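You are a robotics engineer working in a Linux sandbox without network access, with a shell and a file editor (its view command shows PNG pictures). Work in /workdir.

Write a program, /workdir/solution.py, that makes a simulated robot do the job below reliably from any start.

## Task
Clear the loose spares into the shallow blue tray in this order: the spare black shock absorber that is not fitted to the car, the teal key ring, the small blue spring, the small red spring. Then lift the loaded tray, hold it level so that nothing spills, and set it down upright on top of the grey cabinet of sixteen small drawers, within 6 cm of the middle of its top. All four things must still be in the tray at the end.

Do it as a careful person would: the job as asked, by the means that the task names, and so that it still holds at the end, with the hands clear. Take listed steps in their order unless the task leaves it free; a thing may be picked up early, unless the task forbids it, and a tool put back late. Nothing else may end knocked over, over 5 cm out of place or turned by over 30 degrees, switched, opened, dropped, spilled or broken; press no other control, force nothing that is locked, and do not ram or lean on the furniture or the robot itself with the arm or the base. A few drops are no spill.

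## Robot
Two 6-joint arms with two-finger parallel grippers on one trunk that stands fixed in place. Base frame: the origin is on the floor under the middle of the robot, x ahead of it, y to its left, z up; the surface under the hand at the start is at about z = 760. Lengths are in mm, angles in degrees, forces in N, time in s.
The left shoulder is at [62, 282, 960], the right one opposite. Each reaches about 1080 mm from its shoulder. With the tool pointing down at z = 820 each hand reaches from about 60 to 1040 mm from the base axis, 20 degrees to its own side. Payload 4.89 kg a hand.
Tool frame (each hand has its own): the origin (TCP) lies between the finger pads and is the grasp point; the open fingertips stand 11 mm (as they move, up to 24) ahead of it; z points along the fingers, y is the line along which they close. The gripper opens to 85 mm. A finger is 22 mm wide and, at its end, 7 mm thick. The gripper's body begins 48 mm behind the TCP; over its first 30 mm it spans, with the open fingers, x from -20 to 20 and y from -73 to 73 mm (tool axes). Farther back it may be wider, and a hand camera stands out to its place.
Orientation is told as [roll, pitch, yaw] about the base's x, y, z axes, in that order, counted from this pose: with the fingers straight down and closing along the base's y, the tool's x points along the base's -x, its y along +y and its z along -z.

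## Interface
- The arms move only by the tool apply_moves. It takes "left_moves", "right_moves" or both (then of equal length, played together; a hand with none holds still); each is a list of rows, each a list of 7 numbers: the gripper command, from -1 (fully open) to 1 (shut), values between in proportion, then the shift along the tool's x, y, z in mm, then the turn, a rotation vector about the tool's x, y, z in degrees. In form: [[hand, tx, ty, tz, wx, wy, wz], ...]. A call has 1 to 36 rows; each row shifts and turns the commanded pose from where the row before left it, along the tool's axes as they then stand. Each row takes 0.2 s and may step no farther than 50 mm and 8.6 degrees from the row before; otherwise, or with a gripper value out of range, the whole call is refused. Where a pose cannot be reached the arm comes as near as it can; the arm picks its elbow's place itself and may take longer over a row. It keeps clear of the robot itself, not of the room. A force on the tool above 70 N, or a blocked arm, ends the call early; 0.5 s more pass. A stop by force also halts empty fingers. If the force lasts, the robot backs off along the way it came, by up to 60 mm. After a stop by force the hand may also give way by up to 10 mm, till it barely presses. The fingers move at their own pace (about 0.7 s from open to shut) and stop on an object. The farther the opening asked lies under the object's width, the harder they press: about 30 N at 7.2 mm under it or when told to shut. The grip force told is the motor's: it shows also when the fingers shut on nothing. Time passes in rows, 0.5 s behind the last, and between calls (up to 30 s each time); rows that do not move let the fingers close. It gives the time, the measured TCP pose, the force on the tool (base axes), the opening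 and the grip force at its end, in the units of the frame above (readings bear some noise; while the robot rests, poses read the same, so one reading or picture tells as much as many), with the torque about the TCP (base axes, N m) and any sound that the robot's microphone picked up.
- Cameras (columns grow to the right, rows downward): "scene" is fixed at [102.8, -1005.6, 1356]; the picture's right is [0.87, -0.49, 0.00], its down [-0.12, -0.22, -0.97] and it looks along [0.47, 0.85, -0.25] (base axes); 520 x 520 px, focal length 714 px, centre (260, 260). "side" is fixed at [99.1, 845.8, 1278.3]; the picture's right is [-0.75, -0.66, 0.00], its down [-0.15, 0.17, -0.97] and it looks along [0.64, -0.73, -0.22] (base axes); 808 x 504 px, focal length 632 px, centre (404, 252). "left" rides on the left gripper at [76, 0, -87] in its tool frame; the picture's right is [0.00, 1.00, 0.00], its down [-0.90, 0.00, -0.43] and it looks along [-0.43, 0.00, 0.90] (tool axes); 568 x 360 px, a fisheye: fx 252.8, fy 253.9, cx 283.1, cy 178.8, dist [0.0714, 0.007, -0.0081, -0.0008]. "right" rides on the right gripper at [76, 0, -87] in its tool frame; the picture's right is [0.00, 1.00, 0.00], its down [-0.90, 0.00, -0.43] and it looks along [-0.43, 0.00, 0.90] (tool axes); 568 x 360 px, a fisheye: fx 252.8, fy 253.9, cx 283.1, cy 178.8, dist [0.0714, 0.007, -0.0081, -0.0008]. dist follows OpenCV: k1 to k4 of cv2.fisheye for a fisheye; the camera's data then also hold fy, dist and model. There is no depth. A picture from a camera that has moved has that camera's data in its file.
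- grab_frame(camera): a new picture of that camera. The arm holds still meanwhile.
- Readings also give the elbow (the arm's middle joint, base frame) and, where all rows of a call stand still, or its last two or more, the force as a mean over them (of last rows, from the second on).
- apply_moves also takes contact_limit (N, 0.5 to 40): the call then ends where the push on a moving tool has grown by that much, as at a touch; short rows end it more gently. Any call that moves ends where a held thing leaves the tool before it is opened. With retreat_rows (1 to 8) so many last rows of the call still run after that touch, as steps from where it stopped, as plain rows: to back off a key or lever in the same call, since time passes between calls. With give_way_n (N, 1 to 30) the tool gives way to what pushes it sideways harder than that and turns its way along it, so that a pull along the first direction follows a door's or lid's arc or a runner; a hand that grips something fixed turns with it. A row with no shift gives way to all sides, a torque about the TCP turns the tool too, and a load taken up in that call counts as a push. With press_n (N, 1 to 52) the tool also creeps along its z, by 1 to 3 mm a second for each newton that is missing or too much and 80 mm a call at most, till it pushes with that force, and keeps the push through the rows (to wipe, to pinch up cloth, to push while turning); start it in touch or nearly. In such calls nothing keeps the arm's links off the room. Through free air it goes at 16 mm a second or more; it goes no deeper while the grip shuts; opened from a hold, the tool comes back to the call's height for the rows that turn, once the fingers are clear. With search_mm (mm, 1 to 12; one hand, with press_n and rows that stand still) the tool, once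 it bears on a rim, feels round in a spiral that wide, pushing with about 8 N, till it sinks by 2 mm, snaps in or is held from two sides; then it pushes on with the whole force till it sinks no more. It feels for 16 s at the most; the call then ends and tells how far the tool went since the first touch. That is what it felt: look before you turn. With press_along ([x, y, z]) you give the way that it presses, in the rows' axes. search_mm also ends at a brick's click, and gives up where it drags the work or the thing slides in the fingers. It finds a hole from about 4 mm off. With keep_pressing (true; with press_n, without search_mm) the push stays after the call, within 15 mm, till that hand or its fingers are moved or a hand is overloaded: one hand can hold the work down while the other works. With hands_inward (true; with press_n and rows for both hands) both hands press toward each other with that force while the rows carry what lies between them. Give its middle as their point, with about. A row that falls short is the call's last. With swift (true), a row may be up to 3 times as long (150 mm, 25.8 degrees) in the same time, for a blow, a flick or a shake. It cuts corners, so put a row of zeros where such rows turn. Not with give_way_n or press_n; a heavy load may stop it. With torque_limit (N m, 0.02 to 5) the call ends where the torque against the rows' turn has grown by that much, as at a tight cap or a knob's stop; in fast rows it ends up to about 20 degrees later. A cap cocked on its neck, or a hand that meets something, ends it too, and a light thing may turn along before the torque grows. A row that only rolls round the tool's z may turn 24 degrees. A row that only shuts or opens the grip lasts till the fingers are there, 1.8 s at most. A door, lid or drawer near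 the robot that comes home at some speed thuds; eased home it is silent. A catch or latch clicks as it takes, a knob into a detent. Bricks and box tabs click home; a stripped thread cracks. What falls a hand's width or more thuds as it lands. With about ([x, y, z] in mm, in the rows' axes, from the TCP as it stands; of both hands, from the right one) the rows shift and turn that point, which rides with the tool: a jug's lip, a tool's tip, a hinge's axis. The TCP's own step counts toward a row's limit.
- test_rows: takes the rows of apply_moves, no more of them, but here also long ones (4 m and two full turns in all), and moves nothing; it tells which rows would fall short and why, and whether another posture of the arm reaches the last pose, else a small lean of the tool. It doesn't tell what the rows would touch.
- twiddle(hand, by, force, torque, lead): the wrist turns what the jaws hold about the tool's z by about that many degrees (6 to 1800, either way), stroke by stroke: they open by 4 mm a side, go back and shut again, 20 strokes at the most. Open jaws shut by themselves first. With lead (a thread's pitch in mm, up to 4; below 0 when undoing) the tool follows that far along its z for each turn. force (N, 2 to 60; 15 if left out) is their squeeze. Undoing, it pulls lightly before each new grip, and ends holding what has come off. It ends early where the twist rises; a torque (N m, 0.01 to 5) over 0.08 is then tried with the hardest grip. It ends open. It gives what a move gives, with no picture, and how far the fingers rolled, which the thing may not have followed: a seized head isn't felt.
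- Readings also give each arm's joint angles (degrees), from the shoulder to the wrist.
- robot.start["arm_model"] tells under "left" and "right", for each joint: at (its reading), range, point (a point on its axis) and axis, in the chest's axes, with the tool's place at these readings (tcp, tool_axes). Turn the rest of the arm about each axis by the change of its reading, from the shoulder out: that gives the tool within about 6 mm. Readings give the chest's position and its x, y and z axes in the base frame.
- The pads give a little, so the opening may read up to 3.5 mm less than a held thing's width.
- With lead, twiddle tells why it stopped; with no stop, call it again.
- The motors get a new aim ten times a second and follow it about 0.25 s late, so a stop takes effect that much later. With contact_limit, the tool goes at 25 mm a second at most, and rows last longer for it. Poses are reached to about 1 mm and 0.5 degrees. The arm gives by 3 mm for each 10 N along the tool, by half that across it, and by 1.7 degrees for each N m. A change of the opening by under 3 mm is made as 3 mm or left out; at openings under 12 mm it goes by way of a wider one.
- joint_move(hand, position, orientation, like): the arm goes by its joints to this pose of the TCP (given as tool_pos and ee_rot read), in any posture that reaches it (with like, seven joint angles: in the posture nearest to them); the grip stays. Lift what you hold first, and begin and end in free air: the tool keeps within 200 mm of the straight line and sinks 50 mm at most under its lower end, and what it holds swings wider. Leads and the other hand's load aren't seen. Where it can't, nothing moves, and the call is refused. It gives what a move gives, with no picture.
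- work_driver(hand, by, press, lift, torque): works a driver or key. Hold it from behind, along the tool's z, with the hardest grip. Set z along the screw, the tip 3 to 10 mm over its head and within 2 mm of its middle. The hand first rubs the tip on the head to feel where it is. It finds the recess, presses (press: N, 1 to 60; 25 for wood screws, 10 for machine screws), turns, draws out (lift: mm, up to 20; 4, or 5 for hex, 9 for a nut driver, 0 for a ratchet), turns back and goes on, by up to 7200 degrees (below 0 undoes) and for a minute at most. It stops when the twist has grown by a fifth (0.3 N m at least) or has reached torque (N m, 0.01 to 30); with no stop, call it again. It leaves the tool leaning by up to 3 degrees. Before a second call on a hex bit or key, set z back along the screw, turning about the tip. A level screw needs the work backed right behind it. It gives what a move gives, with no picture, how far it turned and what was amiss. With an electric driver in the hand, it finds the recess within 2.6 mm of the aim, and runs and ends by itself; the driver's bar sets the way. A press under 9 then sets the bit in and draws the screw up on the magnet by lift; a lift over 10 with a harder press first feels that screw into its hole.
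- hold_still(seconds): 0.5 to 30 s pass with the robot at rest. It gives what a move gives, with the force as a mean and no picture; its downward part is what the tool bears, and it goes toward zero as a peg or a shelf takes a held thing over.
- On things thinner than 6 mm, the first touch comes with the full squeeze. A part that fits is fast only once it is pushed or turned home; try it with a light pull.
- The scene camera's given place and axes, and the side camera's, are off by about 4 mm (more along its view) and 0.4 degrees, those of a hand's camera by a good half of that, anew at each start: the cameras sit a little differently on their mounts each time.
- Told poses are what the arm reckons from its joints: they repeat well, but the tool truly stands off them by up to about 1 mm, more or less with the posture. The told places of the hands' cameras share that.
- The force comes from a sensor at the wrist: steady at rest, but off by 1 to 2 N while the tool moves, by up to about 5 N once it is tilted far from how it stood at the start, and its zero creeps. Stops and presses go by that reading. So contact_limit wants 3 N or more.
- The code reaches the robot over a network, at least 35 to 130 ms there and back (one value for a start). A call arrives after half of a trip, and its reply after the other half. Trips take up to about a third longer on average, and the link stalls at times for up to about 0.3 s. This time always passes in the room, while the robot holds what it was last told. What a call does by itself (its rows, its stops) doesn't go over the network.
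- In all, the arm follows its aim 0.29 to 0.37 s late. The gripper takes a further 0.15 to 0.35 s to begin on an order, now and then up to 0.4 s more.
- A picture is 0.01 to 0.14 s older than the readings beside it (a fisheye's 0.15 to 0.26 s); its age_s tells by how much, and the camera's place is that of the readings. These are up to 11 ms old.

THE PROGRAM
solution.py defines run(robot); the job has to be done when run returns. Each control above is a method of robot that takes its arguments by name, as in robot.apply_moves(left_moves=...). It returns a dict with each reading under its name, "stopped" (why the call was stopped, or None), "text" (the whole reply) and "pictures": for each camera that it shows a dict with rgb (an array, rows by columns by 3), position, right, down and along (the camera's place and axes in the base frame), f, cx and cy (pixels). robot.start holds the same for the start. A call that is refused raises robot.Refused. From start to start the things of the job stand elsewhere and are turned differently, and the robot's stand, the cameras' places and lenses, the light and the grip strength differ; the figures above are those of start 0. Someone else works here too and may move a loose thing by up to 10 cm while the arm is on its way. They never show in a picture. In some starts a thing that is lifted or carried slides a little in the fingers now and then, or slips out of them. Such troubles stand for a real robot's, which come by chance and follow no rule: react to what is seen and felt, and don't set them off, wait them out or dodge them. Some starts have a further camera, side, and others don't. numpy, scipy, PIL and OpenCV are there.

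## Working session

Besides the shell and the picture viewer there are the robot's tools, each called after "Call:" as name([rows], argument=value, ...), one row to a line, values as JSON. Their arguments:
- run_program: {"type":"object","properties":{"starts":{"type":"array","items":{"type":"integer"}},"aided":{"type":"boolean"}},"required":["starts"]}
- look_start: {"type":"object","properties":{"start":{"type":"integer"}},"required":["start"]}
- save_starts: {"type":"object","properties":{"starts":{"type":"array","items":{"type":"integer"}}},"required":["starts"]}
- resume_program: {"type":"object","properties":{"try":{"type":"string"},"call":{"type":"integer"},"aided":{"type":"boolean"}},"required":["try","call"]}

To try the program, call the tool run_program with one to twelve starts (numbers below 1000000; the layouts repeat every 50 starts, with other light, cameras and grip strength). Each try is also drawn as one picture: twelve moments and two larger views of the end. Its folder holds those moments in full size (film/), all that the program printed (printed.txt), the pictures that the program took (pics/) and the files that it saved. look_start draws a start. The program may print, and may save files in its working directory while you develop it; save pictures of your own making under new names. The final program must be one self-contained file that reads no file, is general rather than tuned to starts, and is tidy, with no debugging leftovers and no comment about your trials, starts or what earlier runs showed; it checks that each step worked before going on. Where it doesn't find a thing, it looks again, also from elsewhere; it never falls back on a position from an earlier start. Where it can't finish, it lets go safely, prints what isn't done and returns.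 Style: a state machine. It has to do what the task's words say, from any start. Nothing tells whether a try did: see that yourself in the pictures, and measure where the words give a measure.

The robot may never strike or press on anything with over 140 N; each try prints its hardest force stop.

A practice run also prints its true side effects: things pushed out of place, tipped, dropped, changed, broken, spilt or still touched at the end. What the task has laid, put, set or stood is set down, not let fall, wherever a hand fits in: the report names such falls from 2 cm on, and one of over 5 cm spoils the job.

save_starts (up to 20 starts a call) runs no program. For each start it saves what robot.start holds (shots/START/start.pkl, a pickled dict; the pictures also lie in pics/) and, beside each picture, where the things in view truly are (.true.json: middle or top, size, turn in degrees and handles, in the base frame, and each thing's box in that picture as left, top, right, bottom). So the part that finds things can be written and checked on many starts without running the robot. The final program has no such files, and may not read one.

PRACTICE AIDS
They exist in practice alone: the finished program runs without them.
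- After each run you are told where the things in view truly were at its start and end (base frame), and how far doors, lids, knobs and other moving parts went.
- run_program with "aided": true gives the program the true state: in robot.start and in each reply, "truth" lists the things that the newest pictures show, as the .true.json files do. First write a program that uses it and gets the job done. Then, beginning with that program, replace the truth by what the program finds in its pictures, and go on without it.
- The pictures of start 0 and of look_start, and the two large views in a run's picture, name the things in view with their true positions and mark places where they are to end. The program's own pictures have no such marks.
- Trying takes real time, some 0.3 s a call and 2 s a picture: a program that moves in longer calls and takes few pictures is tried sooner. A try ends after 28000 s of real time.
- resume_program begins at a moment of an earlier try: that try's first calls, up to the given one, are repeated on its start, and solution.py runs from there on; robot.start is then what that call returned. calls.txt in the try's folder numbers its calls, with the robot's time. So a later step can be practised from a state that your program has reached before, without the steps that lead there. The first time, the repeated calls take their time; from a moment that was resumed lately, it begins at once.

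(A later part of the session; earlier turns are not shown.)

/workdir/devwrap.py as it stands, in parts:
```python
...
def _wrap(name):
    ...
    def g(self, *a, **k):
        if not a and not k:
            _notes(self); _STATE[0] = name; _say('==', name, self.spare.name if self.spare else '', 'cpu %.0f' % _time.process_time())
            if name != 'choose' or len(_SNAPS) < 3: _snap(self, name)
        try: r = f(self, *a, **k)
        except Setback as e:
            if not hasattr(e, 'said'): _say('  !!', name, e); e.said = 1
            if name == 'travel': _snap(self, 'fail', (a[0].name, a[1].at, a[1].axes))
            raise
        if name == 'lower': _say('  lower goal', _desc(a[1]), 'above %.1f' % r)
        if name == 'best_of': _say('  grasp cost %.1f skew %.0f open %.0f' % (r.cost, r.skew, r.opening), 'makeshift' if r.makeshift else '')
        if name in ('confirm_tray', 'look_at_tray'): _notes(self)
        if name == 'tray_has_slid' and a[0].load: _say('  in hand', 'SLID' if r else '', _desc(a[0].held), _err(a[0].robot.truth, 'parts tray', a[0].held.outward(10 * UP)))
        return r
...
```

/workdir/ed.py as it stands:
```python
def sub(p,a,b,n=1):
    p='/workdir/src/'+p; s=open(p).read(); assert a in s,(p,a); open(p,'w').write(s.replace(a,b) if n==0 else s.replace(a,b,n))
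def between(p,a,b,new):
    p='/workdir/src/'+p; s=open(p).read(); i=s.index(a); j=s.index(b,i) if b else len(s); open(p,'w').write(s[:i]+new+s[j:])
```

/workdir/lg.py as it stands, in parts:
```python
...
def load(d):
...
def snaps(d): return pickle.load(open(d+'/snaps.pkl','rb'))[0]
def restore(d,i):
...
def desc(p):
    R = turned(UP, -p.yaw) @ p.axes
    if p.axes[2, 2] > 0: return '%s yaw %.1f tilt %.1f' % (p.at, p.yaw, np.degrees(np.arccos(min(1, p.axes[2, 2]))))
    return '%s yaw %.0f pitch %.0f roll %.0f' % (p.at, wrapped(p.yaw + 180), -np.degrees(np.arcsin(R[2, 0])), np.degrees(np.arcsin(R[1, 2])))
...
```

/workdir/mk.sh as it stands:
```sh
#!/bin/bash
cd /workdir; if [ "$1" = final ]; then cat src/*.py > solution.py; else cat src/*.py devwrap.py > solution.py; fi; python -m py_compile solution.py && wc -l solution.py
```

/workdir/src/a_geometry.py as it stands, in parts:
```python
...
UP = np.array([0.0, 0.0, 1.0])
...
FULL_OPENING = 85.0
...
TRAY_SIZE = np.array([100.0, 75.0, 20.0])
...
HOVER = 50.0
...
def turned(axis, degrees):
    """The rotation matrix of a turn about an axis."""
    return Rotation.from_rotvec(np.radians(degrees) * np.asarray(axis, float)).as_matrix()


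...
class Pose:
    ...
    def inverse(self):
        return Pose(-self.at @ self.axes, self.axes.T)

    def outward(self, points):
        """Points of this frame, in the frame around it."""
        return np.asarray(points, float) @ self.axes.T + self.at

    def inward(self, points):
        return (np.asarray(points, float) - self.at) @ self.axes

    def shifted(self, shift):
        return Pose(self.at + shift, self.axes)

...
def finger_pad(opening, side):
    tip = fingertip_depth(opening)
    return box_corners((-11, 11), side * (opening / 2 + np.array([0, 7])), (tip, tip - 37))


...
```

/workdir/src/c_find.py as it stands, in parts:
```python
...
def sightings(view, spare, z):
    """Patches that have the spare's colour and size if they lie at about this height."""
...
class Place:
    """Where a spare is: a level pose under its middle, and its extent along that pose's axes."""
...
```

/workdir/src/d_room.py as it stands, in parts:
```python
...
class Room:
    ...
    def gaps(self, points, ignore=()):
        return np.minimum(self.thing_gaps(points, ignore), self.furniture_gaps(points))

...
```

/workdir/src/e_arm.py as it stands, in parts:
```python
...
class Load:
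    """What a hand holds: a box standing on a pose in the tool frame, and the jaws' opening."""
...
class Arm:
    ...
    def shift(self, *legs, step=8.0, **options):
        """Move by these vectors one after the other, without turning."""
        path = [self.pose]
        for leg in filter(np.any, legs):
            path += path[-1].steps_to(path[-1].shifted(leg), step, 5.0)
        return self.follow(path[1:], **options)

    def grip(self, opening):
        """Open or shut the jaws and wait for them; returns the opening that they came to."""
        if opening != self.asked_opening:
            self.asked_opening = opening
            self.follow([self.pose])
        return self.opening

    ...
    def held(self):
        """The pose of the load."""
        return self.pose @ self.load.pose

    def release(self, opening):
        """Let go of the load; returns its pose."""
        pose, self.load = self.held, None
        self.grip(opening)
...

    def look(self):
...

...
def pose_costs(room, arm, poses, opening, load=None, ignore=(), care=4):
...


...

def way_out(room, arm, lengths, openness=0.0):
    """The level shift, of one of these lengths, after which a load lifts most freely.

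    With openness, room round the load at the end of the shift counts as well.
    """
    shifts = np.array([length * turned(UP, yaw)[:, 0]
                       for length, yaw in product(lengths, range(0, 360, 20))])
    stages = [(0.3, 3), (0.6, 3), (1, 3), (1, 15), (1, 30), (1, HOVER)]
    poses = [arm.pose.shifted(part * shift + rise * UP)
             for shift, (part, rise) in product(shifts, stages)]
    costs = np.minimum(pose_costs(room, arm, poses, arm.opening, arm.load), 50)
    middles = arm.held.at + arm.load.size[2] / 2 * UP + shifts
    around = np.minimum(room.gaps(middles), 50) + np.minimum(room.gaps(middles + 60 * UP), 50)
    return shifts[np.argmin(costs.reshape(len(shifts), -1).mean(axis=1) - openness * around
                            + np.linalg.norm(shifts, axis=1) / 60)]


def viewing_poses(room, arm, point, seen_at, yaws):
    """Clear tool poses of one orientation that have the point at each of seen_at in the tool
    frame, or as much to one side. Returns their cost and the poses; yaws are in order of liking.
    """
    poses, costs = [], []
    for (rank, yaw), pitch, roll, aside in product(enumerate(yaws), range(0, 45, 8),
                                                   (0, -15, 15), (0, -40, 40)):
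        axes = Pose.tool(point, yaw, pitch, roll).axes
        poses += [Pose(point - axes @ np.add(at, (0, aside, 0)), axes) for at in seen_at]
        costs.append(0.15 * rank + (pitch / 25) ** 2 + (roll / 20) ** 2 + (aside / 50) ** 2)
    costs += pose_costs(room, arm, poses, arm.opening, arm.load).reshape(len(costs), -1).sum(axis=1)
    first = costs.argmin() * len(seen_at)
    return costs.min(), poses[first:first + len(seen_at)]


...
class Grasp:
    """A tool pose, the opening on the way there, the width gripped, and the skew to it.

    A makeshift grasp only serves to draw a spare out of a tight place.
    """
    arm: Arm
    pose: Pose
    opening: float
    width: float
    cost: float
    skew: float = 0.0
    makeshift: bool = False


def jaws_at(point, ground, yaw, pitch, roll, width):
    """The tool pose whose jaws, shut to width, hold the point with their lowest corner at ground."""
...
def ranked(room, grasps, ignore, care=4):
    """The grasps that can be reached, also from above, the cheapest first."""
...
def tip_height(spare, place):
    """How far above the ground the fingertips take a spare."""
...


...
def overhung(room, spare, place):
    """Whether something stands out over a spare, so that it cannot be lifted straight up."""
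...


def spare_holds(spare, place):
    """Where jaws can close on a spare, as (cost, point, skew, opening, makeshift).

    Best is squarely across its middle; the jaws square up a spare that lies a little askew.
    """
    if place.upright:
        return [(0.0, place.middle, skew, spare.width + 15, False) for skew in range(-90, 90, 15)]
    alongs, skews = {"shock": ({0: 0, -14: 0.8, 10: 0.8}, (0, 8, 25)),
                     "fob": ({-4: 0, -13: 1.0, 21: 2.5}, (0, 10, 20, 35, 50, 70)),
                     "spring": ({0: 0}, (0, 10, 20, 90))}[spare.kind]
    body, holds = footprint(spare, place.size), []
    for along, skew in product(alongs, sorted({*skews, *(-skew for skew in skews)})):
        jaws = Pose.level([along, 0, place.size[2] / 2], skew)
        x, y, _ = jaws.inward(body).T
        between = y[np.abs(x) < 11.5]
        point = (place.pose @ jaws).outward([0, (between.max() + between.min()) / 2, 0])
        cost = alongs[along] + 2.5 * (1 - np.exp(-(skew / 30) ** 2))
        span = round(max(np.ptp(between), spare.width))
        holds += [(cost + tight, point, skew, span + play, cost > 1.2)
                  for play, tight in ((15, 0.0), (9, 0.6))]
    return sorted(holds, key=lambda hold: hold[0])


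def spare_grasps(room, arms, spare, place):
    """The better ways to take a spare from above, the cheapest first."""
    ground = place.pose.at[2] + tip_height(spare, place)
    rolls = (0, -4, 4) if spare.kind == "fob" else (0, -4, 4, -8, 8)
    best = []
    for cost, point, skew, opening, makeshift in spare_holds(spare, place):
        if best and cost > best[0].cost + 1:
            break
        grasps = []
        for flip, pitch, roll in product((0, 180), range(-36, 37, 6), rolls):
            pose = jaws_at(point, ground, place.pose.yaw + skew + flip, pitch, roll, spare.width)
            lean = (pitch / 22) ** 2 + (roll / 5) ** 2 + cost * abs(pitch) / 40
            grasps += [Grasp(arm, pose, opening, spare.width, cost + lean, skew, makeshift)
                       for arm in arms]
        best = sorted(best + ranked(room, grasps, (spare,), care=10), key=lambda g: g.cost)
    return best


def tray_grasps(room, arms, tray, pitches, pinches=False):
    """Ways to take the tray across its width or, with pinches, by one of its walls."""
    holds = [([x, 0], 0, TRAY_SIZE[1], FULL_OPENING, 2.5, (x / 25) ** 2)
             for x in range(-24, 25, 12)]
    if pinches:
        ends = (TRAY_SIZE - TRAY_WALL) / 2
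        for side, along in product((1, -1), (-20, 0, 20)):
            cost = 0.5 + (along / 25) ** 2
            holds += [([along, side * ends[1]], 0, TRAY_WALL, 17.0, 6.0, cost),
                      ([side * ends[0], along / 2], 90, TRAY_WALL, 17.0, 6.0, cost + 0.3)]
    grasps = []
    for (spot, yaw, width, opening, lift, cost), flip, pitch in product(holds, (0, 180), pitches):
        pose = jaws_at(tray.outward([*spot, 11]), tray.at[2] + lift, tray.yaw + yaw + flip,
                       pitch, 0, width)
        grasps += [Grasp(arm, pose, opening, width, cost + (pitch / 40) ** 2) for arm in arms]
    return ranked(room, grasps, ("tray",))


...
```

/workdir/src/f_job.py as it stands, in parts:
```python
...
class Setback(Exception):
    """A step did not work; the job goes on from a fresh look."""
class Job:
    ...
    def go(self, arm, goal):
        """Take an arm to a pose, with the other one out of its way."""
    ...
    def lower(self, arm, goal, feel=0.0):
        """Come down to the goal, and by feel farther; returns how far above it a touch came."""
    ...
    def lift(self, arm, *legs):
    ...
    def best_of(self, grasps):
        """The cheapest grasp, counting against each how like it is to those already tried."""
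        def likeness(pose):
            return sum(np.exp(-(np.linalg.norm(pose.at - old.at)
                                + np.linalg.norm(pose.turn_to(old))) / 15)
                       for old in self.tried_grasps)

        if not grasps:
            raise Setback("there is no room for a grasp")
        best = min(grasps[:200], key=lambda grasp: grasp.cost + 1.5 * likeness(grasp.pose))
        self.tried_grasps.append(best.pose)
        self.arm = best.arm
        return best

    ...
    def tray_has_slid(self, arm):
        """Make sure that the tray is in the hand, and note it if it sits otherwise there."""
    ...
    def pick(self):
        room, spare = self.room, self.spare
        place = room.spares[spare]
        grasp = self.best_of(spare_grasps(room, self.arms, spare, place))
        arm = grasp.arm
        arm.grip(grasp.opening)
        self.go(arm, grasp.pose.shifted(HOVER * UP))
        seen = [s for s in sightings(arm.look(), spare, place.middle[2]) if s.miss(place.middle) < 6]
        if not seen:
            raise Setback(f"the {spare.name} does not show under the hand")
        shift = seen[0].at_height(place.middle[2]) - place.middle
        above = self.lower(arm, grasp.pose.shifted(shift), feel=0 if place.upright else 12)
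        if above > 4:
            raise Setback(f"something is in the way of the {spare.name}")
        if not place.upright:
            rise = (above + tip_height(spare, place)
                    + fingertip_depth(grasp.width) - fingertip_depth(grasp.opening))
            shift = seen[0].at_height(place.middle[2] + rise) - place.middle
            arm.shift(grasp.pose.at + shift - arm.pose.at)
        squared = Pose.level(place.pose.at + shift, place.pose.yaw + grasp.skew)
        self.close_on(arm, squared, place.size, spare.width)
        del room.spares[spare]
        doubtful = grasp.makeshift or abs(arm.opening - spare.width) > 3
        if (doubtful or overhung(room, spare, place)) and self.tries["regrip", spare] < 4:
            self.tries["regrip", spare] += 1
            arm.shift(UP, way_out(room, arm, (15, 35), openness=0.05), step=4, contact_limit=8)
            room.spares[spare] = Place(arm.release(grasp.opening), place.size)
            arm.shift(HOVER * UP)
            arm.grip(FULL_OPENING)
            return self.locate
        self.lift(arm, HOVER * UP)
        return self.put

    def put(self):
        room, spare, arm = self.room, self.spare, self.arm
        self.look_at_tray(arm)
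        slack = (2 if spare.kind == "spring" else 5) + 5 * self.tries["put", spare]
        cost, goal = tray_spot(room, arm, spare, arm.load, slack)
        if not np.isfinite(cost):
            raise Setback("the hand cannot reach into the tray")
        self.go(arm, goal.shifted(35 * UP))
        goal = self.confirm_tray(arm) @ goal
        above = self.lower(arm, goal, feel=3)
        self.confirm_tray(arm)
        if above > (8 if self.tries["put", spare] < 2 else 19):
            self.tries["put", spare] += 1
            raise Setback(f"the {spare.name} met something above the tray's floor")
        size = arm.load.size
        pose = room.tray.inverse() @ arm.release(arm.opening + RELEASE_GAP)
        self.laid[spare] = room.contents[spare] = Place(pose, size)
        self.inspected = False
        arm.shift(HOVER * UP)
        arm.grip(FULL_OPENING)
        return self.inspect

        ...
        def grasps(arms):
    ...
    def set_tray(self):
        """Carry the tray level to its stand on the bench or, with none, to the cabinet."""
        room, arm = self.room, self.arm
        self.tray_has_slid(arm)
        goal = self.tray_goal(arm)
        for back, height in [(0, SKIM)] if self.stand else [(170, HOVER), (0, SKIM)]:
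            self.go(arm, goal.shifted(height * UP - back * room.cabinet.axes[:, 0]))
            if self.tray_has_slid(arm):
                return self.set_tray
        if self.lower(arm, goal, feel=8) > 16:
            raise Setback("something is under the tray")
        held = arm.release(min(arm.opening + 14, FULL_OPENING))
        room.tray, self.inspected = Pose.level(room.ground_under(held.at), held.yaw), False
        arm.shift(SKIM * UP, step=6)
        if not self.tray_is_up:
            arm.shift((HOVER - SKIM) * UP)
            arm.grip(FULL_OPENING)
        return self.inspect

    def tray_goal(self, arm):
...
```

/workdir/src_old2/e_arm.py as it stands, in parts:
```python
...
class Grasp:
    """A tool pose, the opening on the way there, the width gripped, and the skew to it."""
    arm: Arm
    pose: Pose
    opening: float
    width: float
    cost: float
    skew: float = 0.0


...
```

View /workdir/runs/016_start0/film.png

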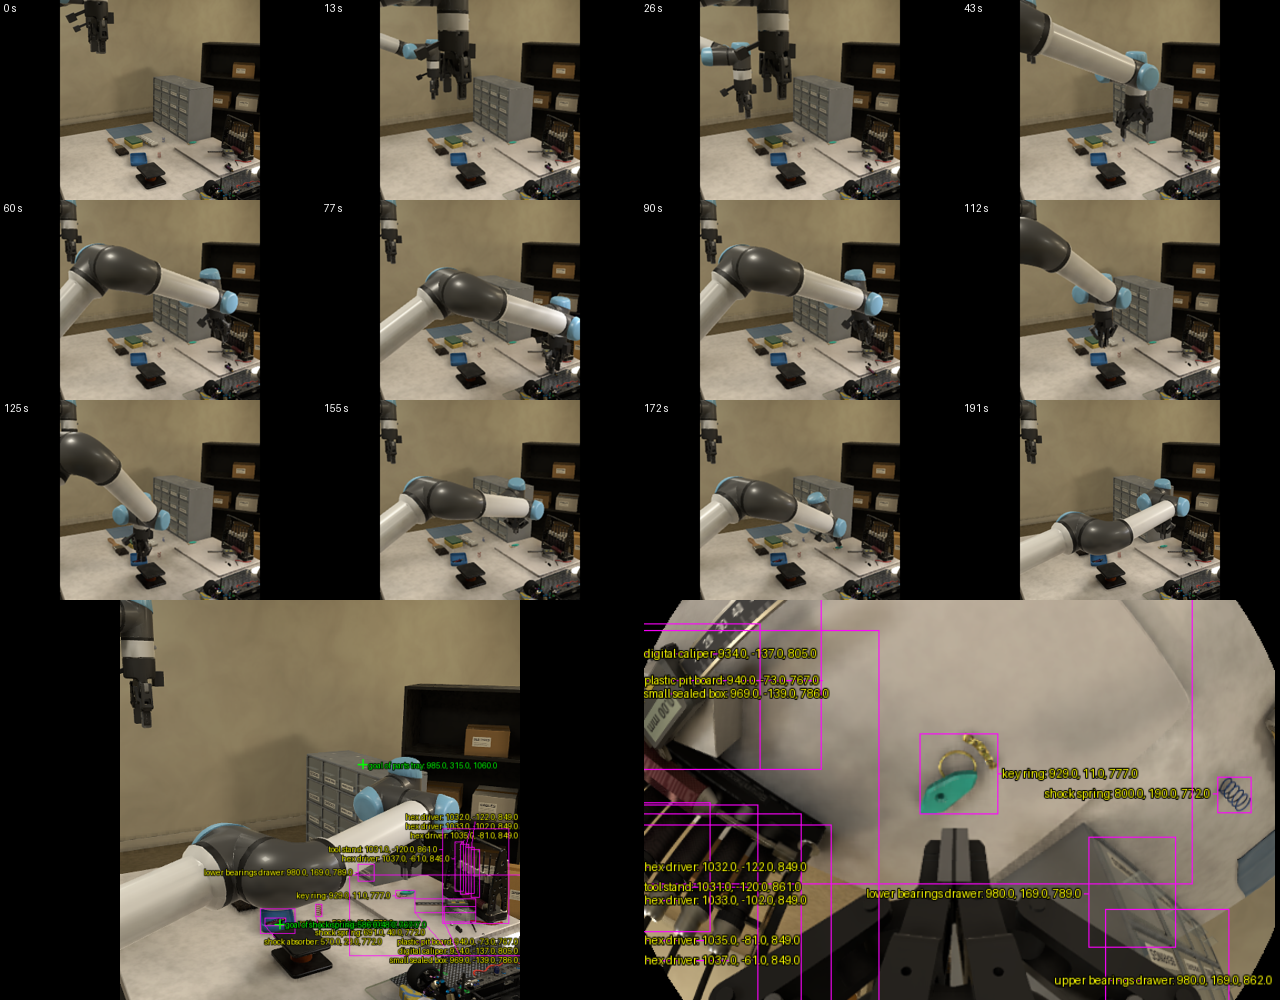

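```bash
cd /workdir && cp -r src src_old3 && cat ed.py && python - <<'E'
from ed import *
A='src/e_arm.py'; J='src/f_job.py'
sub(A,'''    """A tool pose, the opening on the way there, the width gripped, and the skew to it.

    A makeshift grasp only serves to draw a spare out of a tight place.
    """
''','''    """A tool pose, the opening on the way there, the width gripped, and the skew to it."""
''')
sub(A,'''    skew: float = 0.0
    makeshift: bool = False
''','''    skew: float = 0.0
''')
sub(A,'(cost, point, skew, opening, makeshift).','(cost, point, skew, opening).')
sub(A,'spare.width + 15, False) for skew','spare.width + 15) for skew')
sub(A,'''"fob": ({-4: 0, -13: 1.0, 21: 2.5}, (0, 10, 20, 35, 50, 70)),''','''"fob": ({-4: 0, -13: 1.0}, (0, 10, 20, 35)),''')
sub(A,'''        holds += [(cost + tight, point, skew, span + play, cost > 1.2)
                  for play, tight in ((15, 0.0), (9, 0.6))]
''','''        holds += [(cost, point, skew, span + 15), (cost + 0.6, point, skew, span + 9)]
''')
sub(A,'for cost, point, skew, opening, makeshift in spare_holds','for cost, point, skew, opening in spare_holds')
sub(A,'''            grasps += [Grasp(arm, pose, opening, spare.width, cost + lean, skew, makeshift)
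                       for arm in arms]
''','''            grasps += [Grasp(arm, pose, opening, spare.width, cost + lean, skew) for arm in arms]
''')
sub(A,'''def tray_grasps(room''','''def fingertip_presses(room, arms, spare, place):
    """Ways to set the shut fingertips on a flat spare, to slide it: grasps of no width."""
    presses = []
    for along, yaw, pitch in product((0, -8, 8), range(0, 360, 15), range(-36, 37, 12)):
        point = place.pose.outward([along, 0, place.size[2]])
        pose = jaws_at(point, point[2], yaw, pitch, 0, 0)
        cost = 1.2 + (along / 12) ** 2 + (pitch / 30) ** 2
        presses += [Grasp(arm, pose, 0, 0, cost) for arm in arms]
    return ranked(room, presses, (spare,), care=10)


def tray_grasps(room''')
sub(A,'''np.minimum(room.gaps(middles + 60 * UP), 50)''','''np.minimum(room.gaps(middles + 80 * UP), 100)''')
sub(J,'''        best = min(grasps[:200], key=lambda grasp: grasp.cost + 1.5 * likeness(grasp.pose))
''','''        grasps = sorted(grasps, key=lambda grasp: grasp.cost)[:200]
        best = min(grasps, key=lambda grasp: grasp.cost + 1.5 * likeness(grasp.pose))
''')
sub(J,'''        grasp = self.best_of(spare_grasps(room, self.arms, spare, place))
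        arm = grasp.arm
        arm.grip(grasp.opening)
        self.go(arm, grasp.pose.shifted(HOVER * UP))
        seen =''','''        grasps = spare_grasps(room, self.arms, spare, place)
        if spare.kind == "fob" and self.tries["draw out"] < 4:
            grasps += fingertip_presses(room, self.arms, spare, place)
        grasp = self.best_of(grasps)
        arm = grasp.arm
        arm.grip(grasp.opening)
        self.go(arm, grasp.pose.shifted(HOVER * UP))
        if grasp.width == 0:
            return self.draw_out(grasp.pose)
        seen =''')
sub(J,'''        doubtful = grasp.makeshift or abs(arm.opening - spare.width) > 3
        if (doubtful or overhung(room, spare, place)) and self.tries["regrip", spare] < 4:
            self.tries["regrip", spare] += 1
            arm.shift(UP, way_out(room, arm, (15, 35), openness=0.05), step=4, contact_limit=8)
            room.spares[spare] = Place(arm.release(grasp.opening), place.size)
            arm.shift(HOVER * UP)
            arm.grip(FULL_OPENING)
            return self.locate
        self.lift(arm, HOVER * UP)
        return self.put
''','''        askew = abs(arm.opening - spare.width) > 3
        if (askew or overhung(room, spare, place)) and self.tries["regrip", spare] < 4:
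            self.tries["regrip", spare] += 1
            arm.shift(UP, way_out(room, arm, (15, 35), openness=0.05), step=4, contact_limit=8)
            return self.leave_on_bench(grasp.opening)
        self.lift(arm, HOVER * UP)
        return self.put

    def draw_out(self, pose):
        """Slide a flat spare, under the shut fingertips, to where there is room to grasp it."""
        room, spare, arm = self.room, self.spare, self.arm
        self.tries["draw out"] += 1
        if abs(self.lower(arm, pose, feel=8)) > 4:
            raise Setback(f"the fingertips did not come down on the {spare.name}")
        place = room.spares.pop(spare)
        arm.load = Load(arm.pose.inverse() @ place.pose, place.size, 0)
        arm.shift(way_out(room, arm, (25, 45, 65), openness=0.05), step=4,
                  press_n=4, press_along=(-UP @ arm.pose.axes).tolist())
        return self.leave_on_bench(0)

    def leave_on_bench(self, opening):
        arm, size = self.arm, self.arm.load.size
        self.room.spares[self.spare] = Place(arm.release(opening), size)
        arm.shift(HOVER * UP)
        arm.grip(FULL_OPENING)
        return self.locate
''')
sub(J,'''        self.tray_has_slid(arm)
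        goal = self.tray_goal(arm)
''','''        self.tray_has_slid(arm)
        if np.linalg.norm(arm.held.at - self.taken_from.at) < 60 and self.tries["regrip"] < 2:
            fingertips = arm.load.pose.inward(finger_pad(arm.opening, 1))[:, 2].min()
            if fingertips > TRAY_SIZE[2] / 2:
                self.tries["regrip"] += 1
                self.stand = self.taken_from
        goal = self.tray_goal(arm)
''')
sub('devwrap.py',''', 'makeshift' if r.makeshift else '')''',''', 'PRESS' if not r.width else '')''')
E
./mk.sh; cat su.py; cat t16.py | head -30
```

```text
def sub(p,a,b,n=1):
    p='/workdir/src/'+p; s=open(p).read(); assert a in s,(p,a); open(p,'w').write(s.replace(a,b) if n==0 else s.replace(a,b,n))
def between(p,a,b,new):
    p='/workdir/src/'+p; s=open(p).read(); i=s.index(a); j=s.index(b,i) if b else len(s); open(p,'w').write(s[:i]+new+s[j:])
1852 solution.py
import sys,glob,re
def summary(d):
    L=open(d+'/log.txt').read().splitlines(); out=[]
    for i,l in enumerate(L):
        if l.startswith('=='):
            n=l.split(' cpu')[0][3:].strip()
            if n.startswith(('choose','locate','recover','inspect','park','find_cab','look_round')): continue
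            n=n.replace('shock absorber','shock').replace(' spring','').replace(' ring','')
            out.append(' >' if n.startswith(('put','set_tray')) else ' | '+(n[5:] if n.startswith('pick') else n.split()[0].split('_')[0].upper()))
        elif 'grasp cost' in l:
            c,s=re.search(r'cost (\S+) skew (\S+)',l).groups()
            if float(c)>1.5: out.append(' c'+c)
            if 'makeshift' in l: out.append(' M')
            if s!='0' and 'key' in ''.join(out).split('|')[-1]: out.append(' s'+s)
        elif 'lower goal' in l:
            m=re.search(r'pitch (\S+) roll (\S+) above (\S+)',l); p,r,a=[float(x) for x in m.groups()]
            out.append((' p%.0f'%p if p else '')+(' r%.0f'%r if r else '')+' a%.0f'%a)
        elif 'held' in l[:8] and 'true-est' in l:
            e=[float(x) for x in re.search(r'\[(.*)\]',l).group(1).split()]; t=re.search(r'tilt (\S+)',l).group(1)
            if max(map(abs,e))>4.5 and 'key' not in l or max(map(abs,e))>9 or (t not in('None',) and 7<float(t)<80): out.append(' HELD%s t%s'%([round(x) for x in e],t))
        elif 'SLID' in l: out.append(' SLID')
        elif '!!' in l: out.append(' !!'+l.split('!!')[1][:100])
        elif 'Error' in l: out.append('\n  '+l[:200])
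        elif 'stopped' in l and 'changed by as much' not in l: out.append(' STOP('+l.split('hand): ')[-1][:40]+')')
        if 'SOUND' in l: out.append(' '+l[l.index('SOUND'):][:50])
    print(d[5:],''.join(out))
for d in sorted(glob.glob('runs/%03d_start%s'%(int(sys.argv[1]),sys.argv[2] if len(sys.argv)>2 else '*'))): summary(d)
from t13 import *
ims=[]
for d in sorted(glob.glob('runs/013_*')):
    S=snaps(d); V=load(d); picks=[k for k,s in enumerate(S) if s['tag']=='pick']
    for k in picks:
        job=rebuild(d,k,V) if (S[k]['spare']=='key ring' and d[-2:] in('t1','13')) else restore(d,k); r=job.room; sp=job.spare; pl=r.spares[sp]; t=time.time()
        g=spare_grasps(r,job.arms,sp,pl)[0]; t=time.time()-t
        (c,rad,m),strain=g.arm.spheres([g.pose],g.opening); risk=r.risk(c,rad,m,(sp,))[0]
        if g.cost>0.8 or t>2:
            g.arm.pose=g.pose; g.arm.opening=sp.width; g.arm.load=Load(g.pose.inverse()@Pose.level(pl.pose.at,pl.pose.yaw+g.skew),pl.size,sp.width); del r.spares[sp]
            w=way_out(r,g.arm,(15,35),0.05) if g.makeshift else way_out(r,g.arm,(0,12,25)); r.spares[sp]=pl
            print(len(ims),d[9:],sp.name,g.arm.name,desc(g.pose),'cost %.1f risk %.2f skew %d open %d'%(g.cost,risk,g.skew,g.opening),g.makeshift,'%.1fs'%t,w)
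            im,P=hmap(r,pl.middle,60,2)
            for (x,y,z),q in zip(c[0],rad):
                if q<8: cv2.circle(im,P((x,y)),int(q*2),(255,0,255) if q<5 else (128,128,128),1)
            for q in pl.pose.outward(footprint(sp,pl.size)): cv2.circle(im,P(q),0,(0,100,0),-1)
            cv2.arrowedLine(im,P(pl.middle),P(pl.middle+w),(0,0,0),1); cv2.putText(im,str(len(ims)),(4,14),0,0.5,(0,0,0),1); im[0]=im[:,0]=0; ims.append(im)
grid(ims,5)Traceback (most recent call last):
  File "<stdin>", line 3, in <module>
  File "/workdir/ed.py", line 2, in sub
    p='/workdir/src/'+p; s=open(p).read(); assert a in s,(p,a); open(p,'w').write(s.replace(a,b) if n==0 else s.replace(a,b,n))
                           ~~~~^^^
FileNotFoundError: [Errno 2] No such file or directory: '/workdir/src/src/e_arm.py'
```

```bash
cd /workdir && python - <<'E'
from ed import *
A='e_arm.py'; J='f_job.py'
sub(A,'''    """A tool pose, the opening on the way there, the width gripped, and the skew to it.

    A makeshift grasp only serves to draw a spare out of a tight place.
    """
''','''    """A tool pose, the opening on the way there, the width gripped, and the skew to it."""
''')
sub(A,'''    makeshift: bool = False
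''','')
sub(A,'(cost, point, skew, opening, makeshift).','(cost, point, skew, opening).')
sub(A,'spare.width + 15, False) for skew','spare.width + 15) for skew')
sub(A,'''{-4: 0, -13: 1.0, 21: 2.5}, (0, 10, 20, 35, 50, 70)),''','''{-4: 0, -13: 1.0}, (0, 10, 20, 35)),''')
between(A,'        holds += [(cost + tight, point, skew, span + play','    return sorted(holds','''        holds += [(cost, point, skew, span + 15), (cost + 0.6, point, skew, span + 9)]
''')
sub(A,'for cost, point, skew, opening, makeshift in spare_holds','for cost, point, skew, opening in spare_holds')
sub(A,''', skew, makeshift)
                       for arm in arms]
''',''', skew) for arm in arms]
''')
sub(A,'''def tray_grasps(room''','''def fingertip_presses(room, arms, spare, place):
    """Ways to set the shut fingertips on a flat spare, to slide it: grasps of no width."""
    presses = []
    for along, yaw, pitch in product((0, -8, 8), range(0, 360, 15), range(-36, 37, 12)):
        point = place.pose.outward([along, 0, place.size[2]])
        pose = jaws_at(point, point[2], yaw, pitch, 0, 0)
        cost = 1.2 + (along / 12) ** 2 + (pitch / 30) ** 2
        presses += [Grasp(arm, pose, 0, 0, cost) for arm in arms]
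    return ranked(room, presses, (spare,), care=10)


def tray_grasps(room''')
sub(A,'''np.minimum(room.gaps(middles + 60 * UP), 50)''','''np.minimum(room.gaps(middles + 80 * UP), 100)''')
sub(J,'''        best = min(grasps[:200], key''','''        grasps = sorted(grasps, key=lambda grasp: grasp.cost)[:200]
        best = min(grasps, key''')
sub(J,'''        grasp = self.best_of(spare_grasps(room, self.arms, spare, place))
''','''        grasps = spare_grasps(room, self.arms, spare, place)
        if spare.kind == "fob" and self.tries["draw out"] < 4:
            grasps += fingertip_presses(room, self.arms, spare, place)
        grasp = self.best_of(grasps)
''')
sub(J,'''        seen = [s for s in sightings(arm.look()''','''        if grasp.width == 0:
            return self.draw_out(grasp.pose)
        seen = [s for s in sightings(arm.look()''')
between(J,'        doubtful = grasp.makeshift','    def put(self)','''        askew = abs(arm.opening - spare.width) > 3
        if (askew or overhung(room, spare, place)) and self.tries["regrip", spare] < 4:
            self.tries["regrip", spare] += 1
            arm.shift(UP, way_out(room, arm, (15, 35), openness=0.05), step=4, contact_limit=8)
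            return self.leave_on_bench(grasp.opening)
        self.lift(arm, HOVER * UP)
        return self.put

    def draw_out(self, pose):
        """Slide a flat spare, under the shut fingertips, to where there is room to grasp it."""
        room, spare, arm = self.room, self.spare, self.arm
        self.tries["draw out"] += 1
        if abs(self.lower(arm, pose, feel=8)) > 4:
            raise Setback(f"the fingertips did not come down on the {spare.name}")
        place = room.spares.pop(spare)
        arm.load = Load(arm.pose.inverse() @ place.pose, place.size, 0)
        arm.shift(way_out(room, arm, (25, 45, 65), openness=0.05), step=4,
                  press_n=4, press_along=(-UP @ arm.pose.axes).tolist())
        return self.leave_on_bench(0)

    def leave_on_bench(self, opening):
        arm, size = self.arm, self.arm.load.size
        self.room.spares[self.spare] = Place(arm.release(opening), size)
        arm.shift(HOVER * UP)
        arm.grip(FULL_OPENING)
        return self.locate

''')
sub(J,'''        self.tray_has_slid(arm)
        goal = self.tray_goal(arm)
''','''        self.tray_has_slid(arm)
        if np.linalg.norm(arm.held.at - self.taken_from.at) < 60 and self.tries["regrip"] < 2:
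            fingertips = arm.load.pose.inward(finger_pad(arm.opening, 1))[:, 2].min()
            if fingertips > TRAY_SIZE[2] / 2:
                self.tries["regrip"] += 1
                self.stand = self.taken_from
        goal = self.tray_goal(arm)
''')
E
sed -i "s/'makeshift' if r.makeshift else ''/'makeshift' if not r.width else ''/" devwrap.py; ./mk.sh; cat t13.py | head -30
cat > t27.py <<'E'
from t13 import *
ims=[]
for d in sorted(glob.glob('runs/01[345]_*')):
    S=snaps(d); picks=[k for k,s in enumerate(S) if s['tag']=='pick' and s['spare']=='key ring']
    for k in picks[:1]:
        job=restore(d,k); r=job.room; sp=job.spare; pl=r.spares[sp]; t=time.time()
        g=spare_grasps(r,job.arms,sp,pl)[0]; t1=time.time(); p=fingertip_presses(r,job.arms,sp,pl)[0]; t2=time.time()
        out=''
        if p.cost<g.cost:
            p.arm.pose=p.pose; p.arm.opening=0; p.arm.load=Load(p.pose.inverse()@pl.pose,pl.size,0); del r.spares[sp]
            w=way_out(r,p.arm,(25,45,65),0.05); p.arm.load=None; pl2=Place(pl.pose.shifted(w),pl.size); r.spares[sp]=pl2
            out='PRESS %s w %s then %.1f / %.1f'%(desc(p.pose),w.round(),spare_grasps(r,job.arms,sp,pl2)[0].cost,fingertip_presses(r,job.arms,sp,pl2)[0].cost)
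        print(d[5:],'g %.1f s%d'%(g.cost,g.skew),desc(g.pose).split(']')[1],'p %.1f'%p.cost,'%.1fs %.1fs'%(t1-t,t2-t1),out)
E
python t27.py
```

```text
1884 solution.py
from lg import *
def rebuild(d,upto,V=None):
    V=V or load(d); S=snaps(d); job=restore(d,upto); r=job.room; r.clutter=Clutter(r.cabinet); done=0
    for k in range(len(S)):
        if k>upto: break
        if S[k]['filled'] is None or S[k]['n']<=done: continue
        vs=[v for v in V[done:S[k]['n']] if v.e['state'] in('find_cabinet','scan_bench','locate')]; done=S[k]['n']
        if vs:
            j=restore(d,k).room; j.clutter=r.clutter; j.take_in(vs)
    return job
def hmap(room,c,R=90,sc=3):
    C=room.clutter;C.distance(np.zeros((1,3)));solid=C._distances==0
    H=np.pad(np.where(solid.any(2),solid.sum(2)*5-1,0),50); i,j=((c[:2]-C.LOW[:2])/5).round().astype(int)+50; n=R//5
    h=H[i-n:i+n+1,j-n:j+n+1][::-1,::-1]; im=cv2.applyColorMap(np.clip(h*2.5,0,255).astype(np.uint8),cv2.COLORMAP_JET); im[h==0]=255
    im=cv2.resize(im,None,fx=5*sc,fy=5*sc,interpolation=cv2.INTER_NEAREST); o=C.LOW[:2]+(np.array([i,j])-50+n+0.5)*5
    P=lambda p:(int((o[1]-p[1])*sc),int((o[0]-p[0])*sc))
    for s,p in room.spares.items(): cv2.polylines(im,[np.array([P(q) for q in p.pose.outward(box_around(p.size))[[0,2,6,4]]])],True,(0,0,0),1)
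    for pose,size in ((room.tray,TRAY_SIZE),(room.cabinet,CABINET_SIZE)):
        if pose: cv2.polylines(im,[np.array([P(q) for q in pose.outward(box_around(size))[[0,2,6,4]]])],True,(0,0,0),1)
    return im,P
if __name__=='__main__':
  ims=[]
  for d,dy in (('runs/013_start1',0),('runs/013_start13',-50)):
    S=snaps(d); picks=[k for k,s in enumerate(S) if s['tag']=='pick']; V=load(d)
    for job in (restore(d,picks[0]),restore(d,picks[2]),rebuild(d,picks[2],V)):
        im,P=hmap(job.room,np.array([900,-170+dy])); cv2.line(im,P((877,-143+dy)),P((925,-182+dy)),(0,0,255),1); ims.append(im)
  grid(ims,3)
013_start0 g 17.4 s35  yaw 24 pitch 36 roll -4 p 2.6 0.8s 0.1s PRESS [905.68  72.55 806.38] yaw 30 pitch 36 roll -0 w [-11. -64.   0.] then 0.5 / 1.5
013_start1 g 0.3 s0  yaw 80 pitch -12 roll -0 p 1.2 0.4s 0.1s 
013_start13 g 0.1 s0  yaw 27 pitch 6 roll 0 p 1.4 0.4s 0.1s 
013_start17 g 19.6 s35  yaw 17 pitch 36 roll -4 p 2.9 0.8s 0.1s PRESS [957.61  59.14 803.91] yaw 45 pitch 36 roll -0 w [-23. -39.   0.] then 2.4 / 2.0
013_start2 g 0.1 s0  yaw 50 pitch -0 roll 0 p 1.2 0.4s 0.1s 
013_start4 g 1.1 s0  yaw -61 pitch 6 roll 4 p 1.2 0.6s 0.1s 
013_start5 g 0.1 s0  yaw 82 pitch -0 roll 0 p 1.2 0.4s 0.1s 
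013_start6 g 0.0 s0  yaw 39 pitch -0 roll 0 p 1.2 0.4s 0.1s 
014_start0 g 17.9 s35  yaw 24 pitch 36 roll -4 p 2.6 0.8s 0.1s PRESS [906.73  72.64 805.02] yaw 30 pitch 36 roll -0 w [-11. -64.   0.] then 0.5 / 1.5
014_start12 g 0.0 s0  yaw 31 pitch -0 roll 0 p 1.2 0.4s 0.1s 
014_start14 g 4.9 s-35  yaw 45 pitch 24 roll 4 p 1.9 0.7s 0.1s PRESS [943.01  17.99 805.14] yaw -15 pitch 24 roll 0 w [-25.   0.   0.] then 1.8 / 1.8
014_start15 g 0.3 s0  yaw 46 pitch 6 roll 0 p 1.4 0.3s 0.1s 
014_start16 g 0.9 s0  yaw 68 pitch 6 roll 4 p 1.2 0.4s 0.1s 
014_start7 g 4.2 s35  yaw 21 pitch 24 roll -0 p 1.8 0.7s 0.1s PRESS [939.54 -14.57 803.  ] yaw 30 pitch 24 roll 0 w [-34. -29.   0.] then 0.6 / 1.4
014_start8 g 2.0 s0  yaw 33 pitch 30 roll -0 p 2.3 0.7s 0.1s 
014_start9 g 0.3 s0  yaw 83 pitch 12 roll 0 p 1.4 0.4s 0.1s 
015_start15 g 0.3 s0  yaw 46 pitch 6 roll 0 p 1.4 0.4s 0.1s 
015_start18 g 5.2 s-35  yaw 89 pitch 24 roll 4 p 1.8 0.8s 0.1s PRESS [919.96   4.16 804.68] yaw 30 pitch 24 roll 0 w [ -8. -44.   0.] then 2.1 / 1.5
015_start20 g 4.4 s-35  yaw 52 pitch 18 roll 0 p 1.8 0.8s 0.1s PRESS [948.58 -57.68 805.6 ] yaw 30 pitch 24 roll 0 w [-42. -15.   0.] then 1.4 / 1.4
015_start21 g 0.0 s0  yaw 66 pitch -0 roll 0 p 1.2 0.4s 0.1s 
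015_start22 g 0.4 s0  yaw -48 pitch 12 roll -0 p 1.4 0.4s 0.1s 
015_start23 g 3.1 s10  yaw 27 pitch 30 roll -4 p 1.9 0.8s 0.1s PRESS [903.56  51.48 808.1 ] yaw 45 pitch 24 roll 0 w [-50. -42.   0.] then 0.2 / 1.4
015_start24 g 1.0 s0  yaw 10 pitch 18 roll -0 p 1.8 0.6s 0.1s 
015_start8 g 1.1 s-10  yaw 27 pitch 18 roll 0 p 1.4 0.6s 0.1s 
```

```bash
cd /workdir && python - <<'E'
from ed import *
A='e_arm.py'; J='f_job.py'
between(A,'def way_out(','def viewing_poses','''def way_out(room, arm, lengths, next_grasps=()):
    """The level shift, of one of these lengths, after which a load lifts most freely.

    Given grasps of the load where it is now, the shift has to suit one of them as well.
    """
    shifts = np.array([length * turned(UP, yaw)[:, 0]
                       for length, yaw in product(lengths, range(0, 360, 20))])
    stages = [(0.3, 3), (0.6, 3), (1, 3), (1, 15), (1, 30), (1, HOVER)]
    poses = [arm.pose.shifted(part * shift + rise * UP)
             for shift, (part, rise) in product(shifts, stages)]
    costs = np.minimum(pose_costs(room, arm, poses, arm.opening, arm.load), 50)
    costs = costs.reshape(len(shifts), -1).mean(axis=1) + np.linalg.norm(shifts, axis=1) / 90
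    for index, shift in enumerate(shifts):
        grasps = [replace(grasp, pose=grasp.pose.shifted(shift)) for grasp in next_grasps]
        costs[index] += min([grasp.cost for grasp in ranked(room, grasps, (), care=10)] + [20])
    return shifts[costs.argmin()]


''')
between(A,'def spare_grasps(','def fingertip_presses','''def leaning_grasps(arms, spare, place, hold, rolls=(0,)):
    """One hold on a spare, by either arm, either way round, and at various leans."""
    cost, point, skew, opening = hold
    ground = place.pose.at[2] + tip_height(spare, place)
    grasps = []
    for flip, pitch, roll in product((0, 180), range(-36, 37, 6), rolls):
        pose = jaws_at(point, ground, place.pose.yaw + skew + flip, pitch, roll, spare.width)
        lean = (pitch / 22) ** 2 + (roll / 5) ** 2 + cost * abs(pitch) / 40
        grasps += [Grasp(arm, pose, opening, spare.width, cost + lean, skew) for arm in arms]
    return grasps


def spare_grasps(room, arms, spare, place):
    """The better ways to take a spare from above, the cheapest first."""
    rolls = (0, -4, 4) if spare.kind == "fob" else (0, -4, 4, -8, 8)
    best = []
    for hold in spare_holds(spare, place):
        if best and hold[0] > best[0].cost + 1:
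            break
        grasps = ranked(room, leaning_grasps(arms, spare, place, hold, rolls), (spare,), care=10)
        best = sorted(best + grasps, key=lambda grasp: grasp.cost)
    return best


''')
sub(J,'''            arm.shift(UP, way_out(room, arm, (15, 35), openness=0.05), step=4, contact_limit=8)
            return self.leave_on_bench(grasp.opening)
''','''            arm.shift(UP)
            return self.slide_clear((15, 35), grasp.opening, contact_limit=8)
''')
between(J,'        arm.shift(way_out(room, arm, (25, 45, 65)','    def put(self)','''        down = (-UP @ arm.pose.axes).tolist()
        return self.slide_clear((25, 45, 65), 0, press_n=4, press_along=down)

    def slide_clear(self, lengths, opening, **options):
        """Slide the spare in or under the hand to where it can be taken well, and leave it."""
        spare, arm = self.spare, self.arm
        place = Place(arm.held, arm.load.size)
        grasps = leaning_grasps(self.arms, spare, place, spare_holds(spare, place)[0])
        arm.shift(way_out(self.room, arm, lengths, grasps), step=4, **options)
        self.room.spares[spare] = Place(arm.release(opening), place.size)
        arm.shift(HOVER * UP)
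        arm.grip(FULL_OPENING)
        return self.locate

''')
E
./mk.sh; sed -i 's/w=way_out(r,p.arm,(25,45,65),0.05)/t3=time.time(); w=way_out(r,p.arm,(25,45,65),leaning_grasps(job.arms,sp,pl,spare_holds(sp,pl)[0])); t2=t1+time.time()-t3/' t27.py; python t27.py | grep PRESS
```

```text
1895 solution.py
013_start0 g 17.4 s35  yaw 24 pitch 36 roll -4 p 2.6 0.7s 0.4s PRESS [905.68  72.55 806.38] yaw 30 pitch 36 roll -0 w [-50. -42.   0.] then 0.1 / 1.4
013_start17 g 19.6 s35  yaw 17 pitch 36 roll -4 p 2.9 0.7s 0.4s PRESS [957.61  59.14 803.91] yaw 45 pitch 36 roll -0 w [-33. -56.   0.] then 0.8 / 1.8
014_start0 g 17.9 s35  yaw 24 pitch 36 roll -4 p 2.6 0.7s 0.4s PRESS [906.73  72.64 805.02] yaw 30 pitch 36 roll -0 w [-50. -42.   0.] then 0.1 / 1.4
014_start14 g 4.9 s-35  yaw 45 pitch 24 roll 4 p 1.9 0.8s 0.4s PRESS [943.01  17.99 805.14] yaw -15 pitch 24 roll 0 w [-61. -22.   0.] then 0.7 / 1.4
014_start7 g 4.2 s35  yaw 21 pitch 24 roll -0 p 1.8 0.8s 0.4s PRESS [939.54 -14.57 803.  ] yaw 30 pitch 24 roll 0 w [-61. -22.   0.] then 0.3 / 1.4
015_start18 g 5.2 s-35  yaw 89 pitch 24 roll 4 p 1.8 0.8s 0.4s PRESS [919.96   4.16 804.68] yaw 30 pitch 24 roll 0 w [-61. -22.   0.] then 0.5 / 1.4
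015_start20 g 4.4 s-35  yaw 52 pitch 18 roll 0 p 1.8 0.8s 0.4s PRESS [948.58 -57.68 805.6 ] yaw 30 pitch 24 roll 0 w [-61. -22.   0.] then 0.4 / 1.4
015_start23 g 3.1 s10  yaw 27 pitch 30 roll -4 p 1.9 0.8s 0.4s PRESS [903.56  51.48 808.1 ] yaw 45 pitch 24 roll 0 w [-34. -29.   0.] then 0.4 / 1.4
```

```bash
cd /workdir && python - <<'E'
from ed import *
A='e_arm.py'
sub(A,'''        costs[index] += min([grasp.cost for grasp in ranked(room, grasps, (), care=10)] + [20])
''','''        costs[index] += np.log1p(min([g.cost for g in ranked(room, grasps, (), care=10)] + [50]))
''')
E
./mk.sh; python t27.py | grep PRESS | cut -c1-12,95-
```

```text
1895 solution.py
013_start0 gw 30 pitch 36 roll -0 w [-50. -42.   0.] then 0.1 / 1.4
013_start17 aw 45 pitch 36 roll -0 w [-33. -56.   0.] then 0.8 / 1.8
014_start0 gw 30 pitch 36 roll -0 w [-50. -42.   0.] then 0.1 / 1.4
014_start14 w -15 pitch 24 roll 0 w [-61. -22.   0.] then 0.7 / 1.4
014_start7 g 30 pitch 24 roll 0 w [-34. -29.   0.] then 0.6 / 1.4
015_start18 w 30 pitch 24 roll 0 w [-61. -22.   0.] then 0.5 / 1.4
015_start20 w 30 pitch 24 roll 0 w [-61. -22.   0.] then 0.4 / 1.4
015_start23 w 45 pitch 24 roll 0 w [-34. -29.   0.] then 0.4 / 1.4
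```

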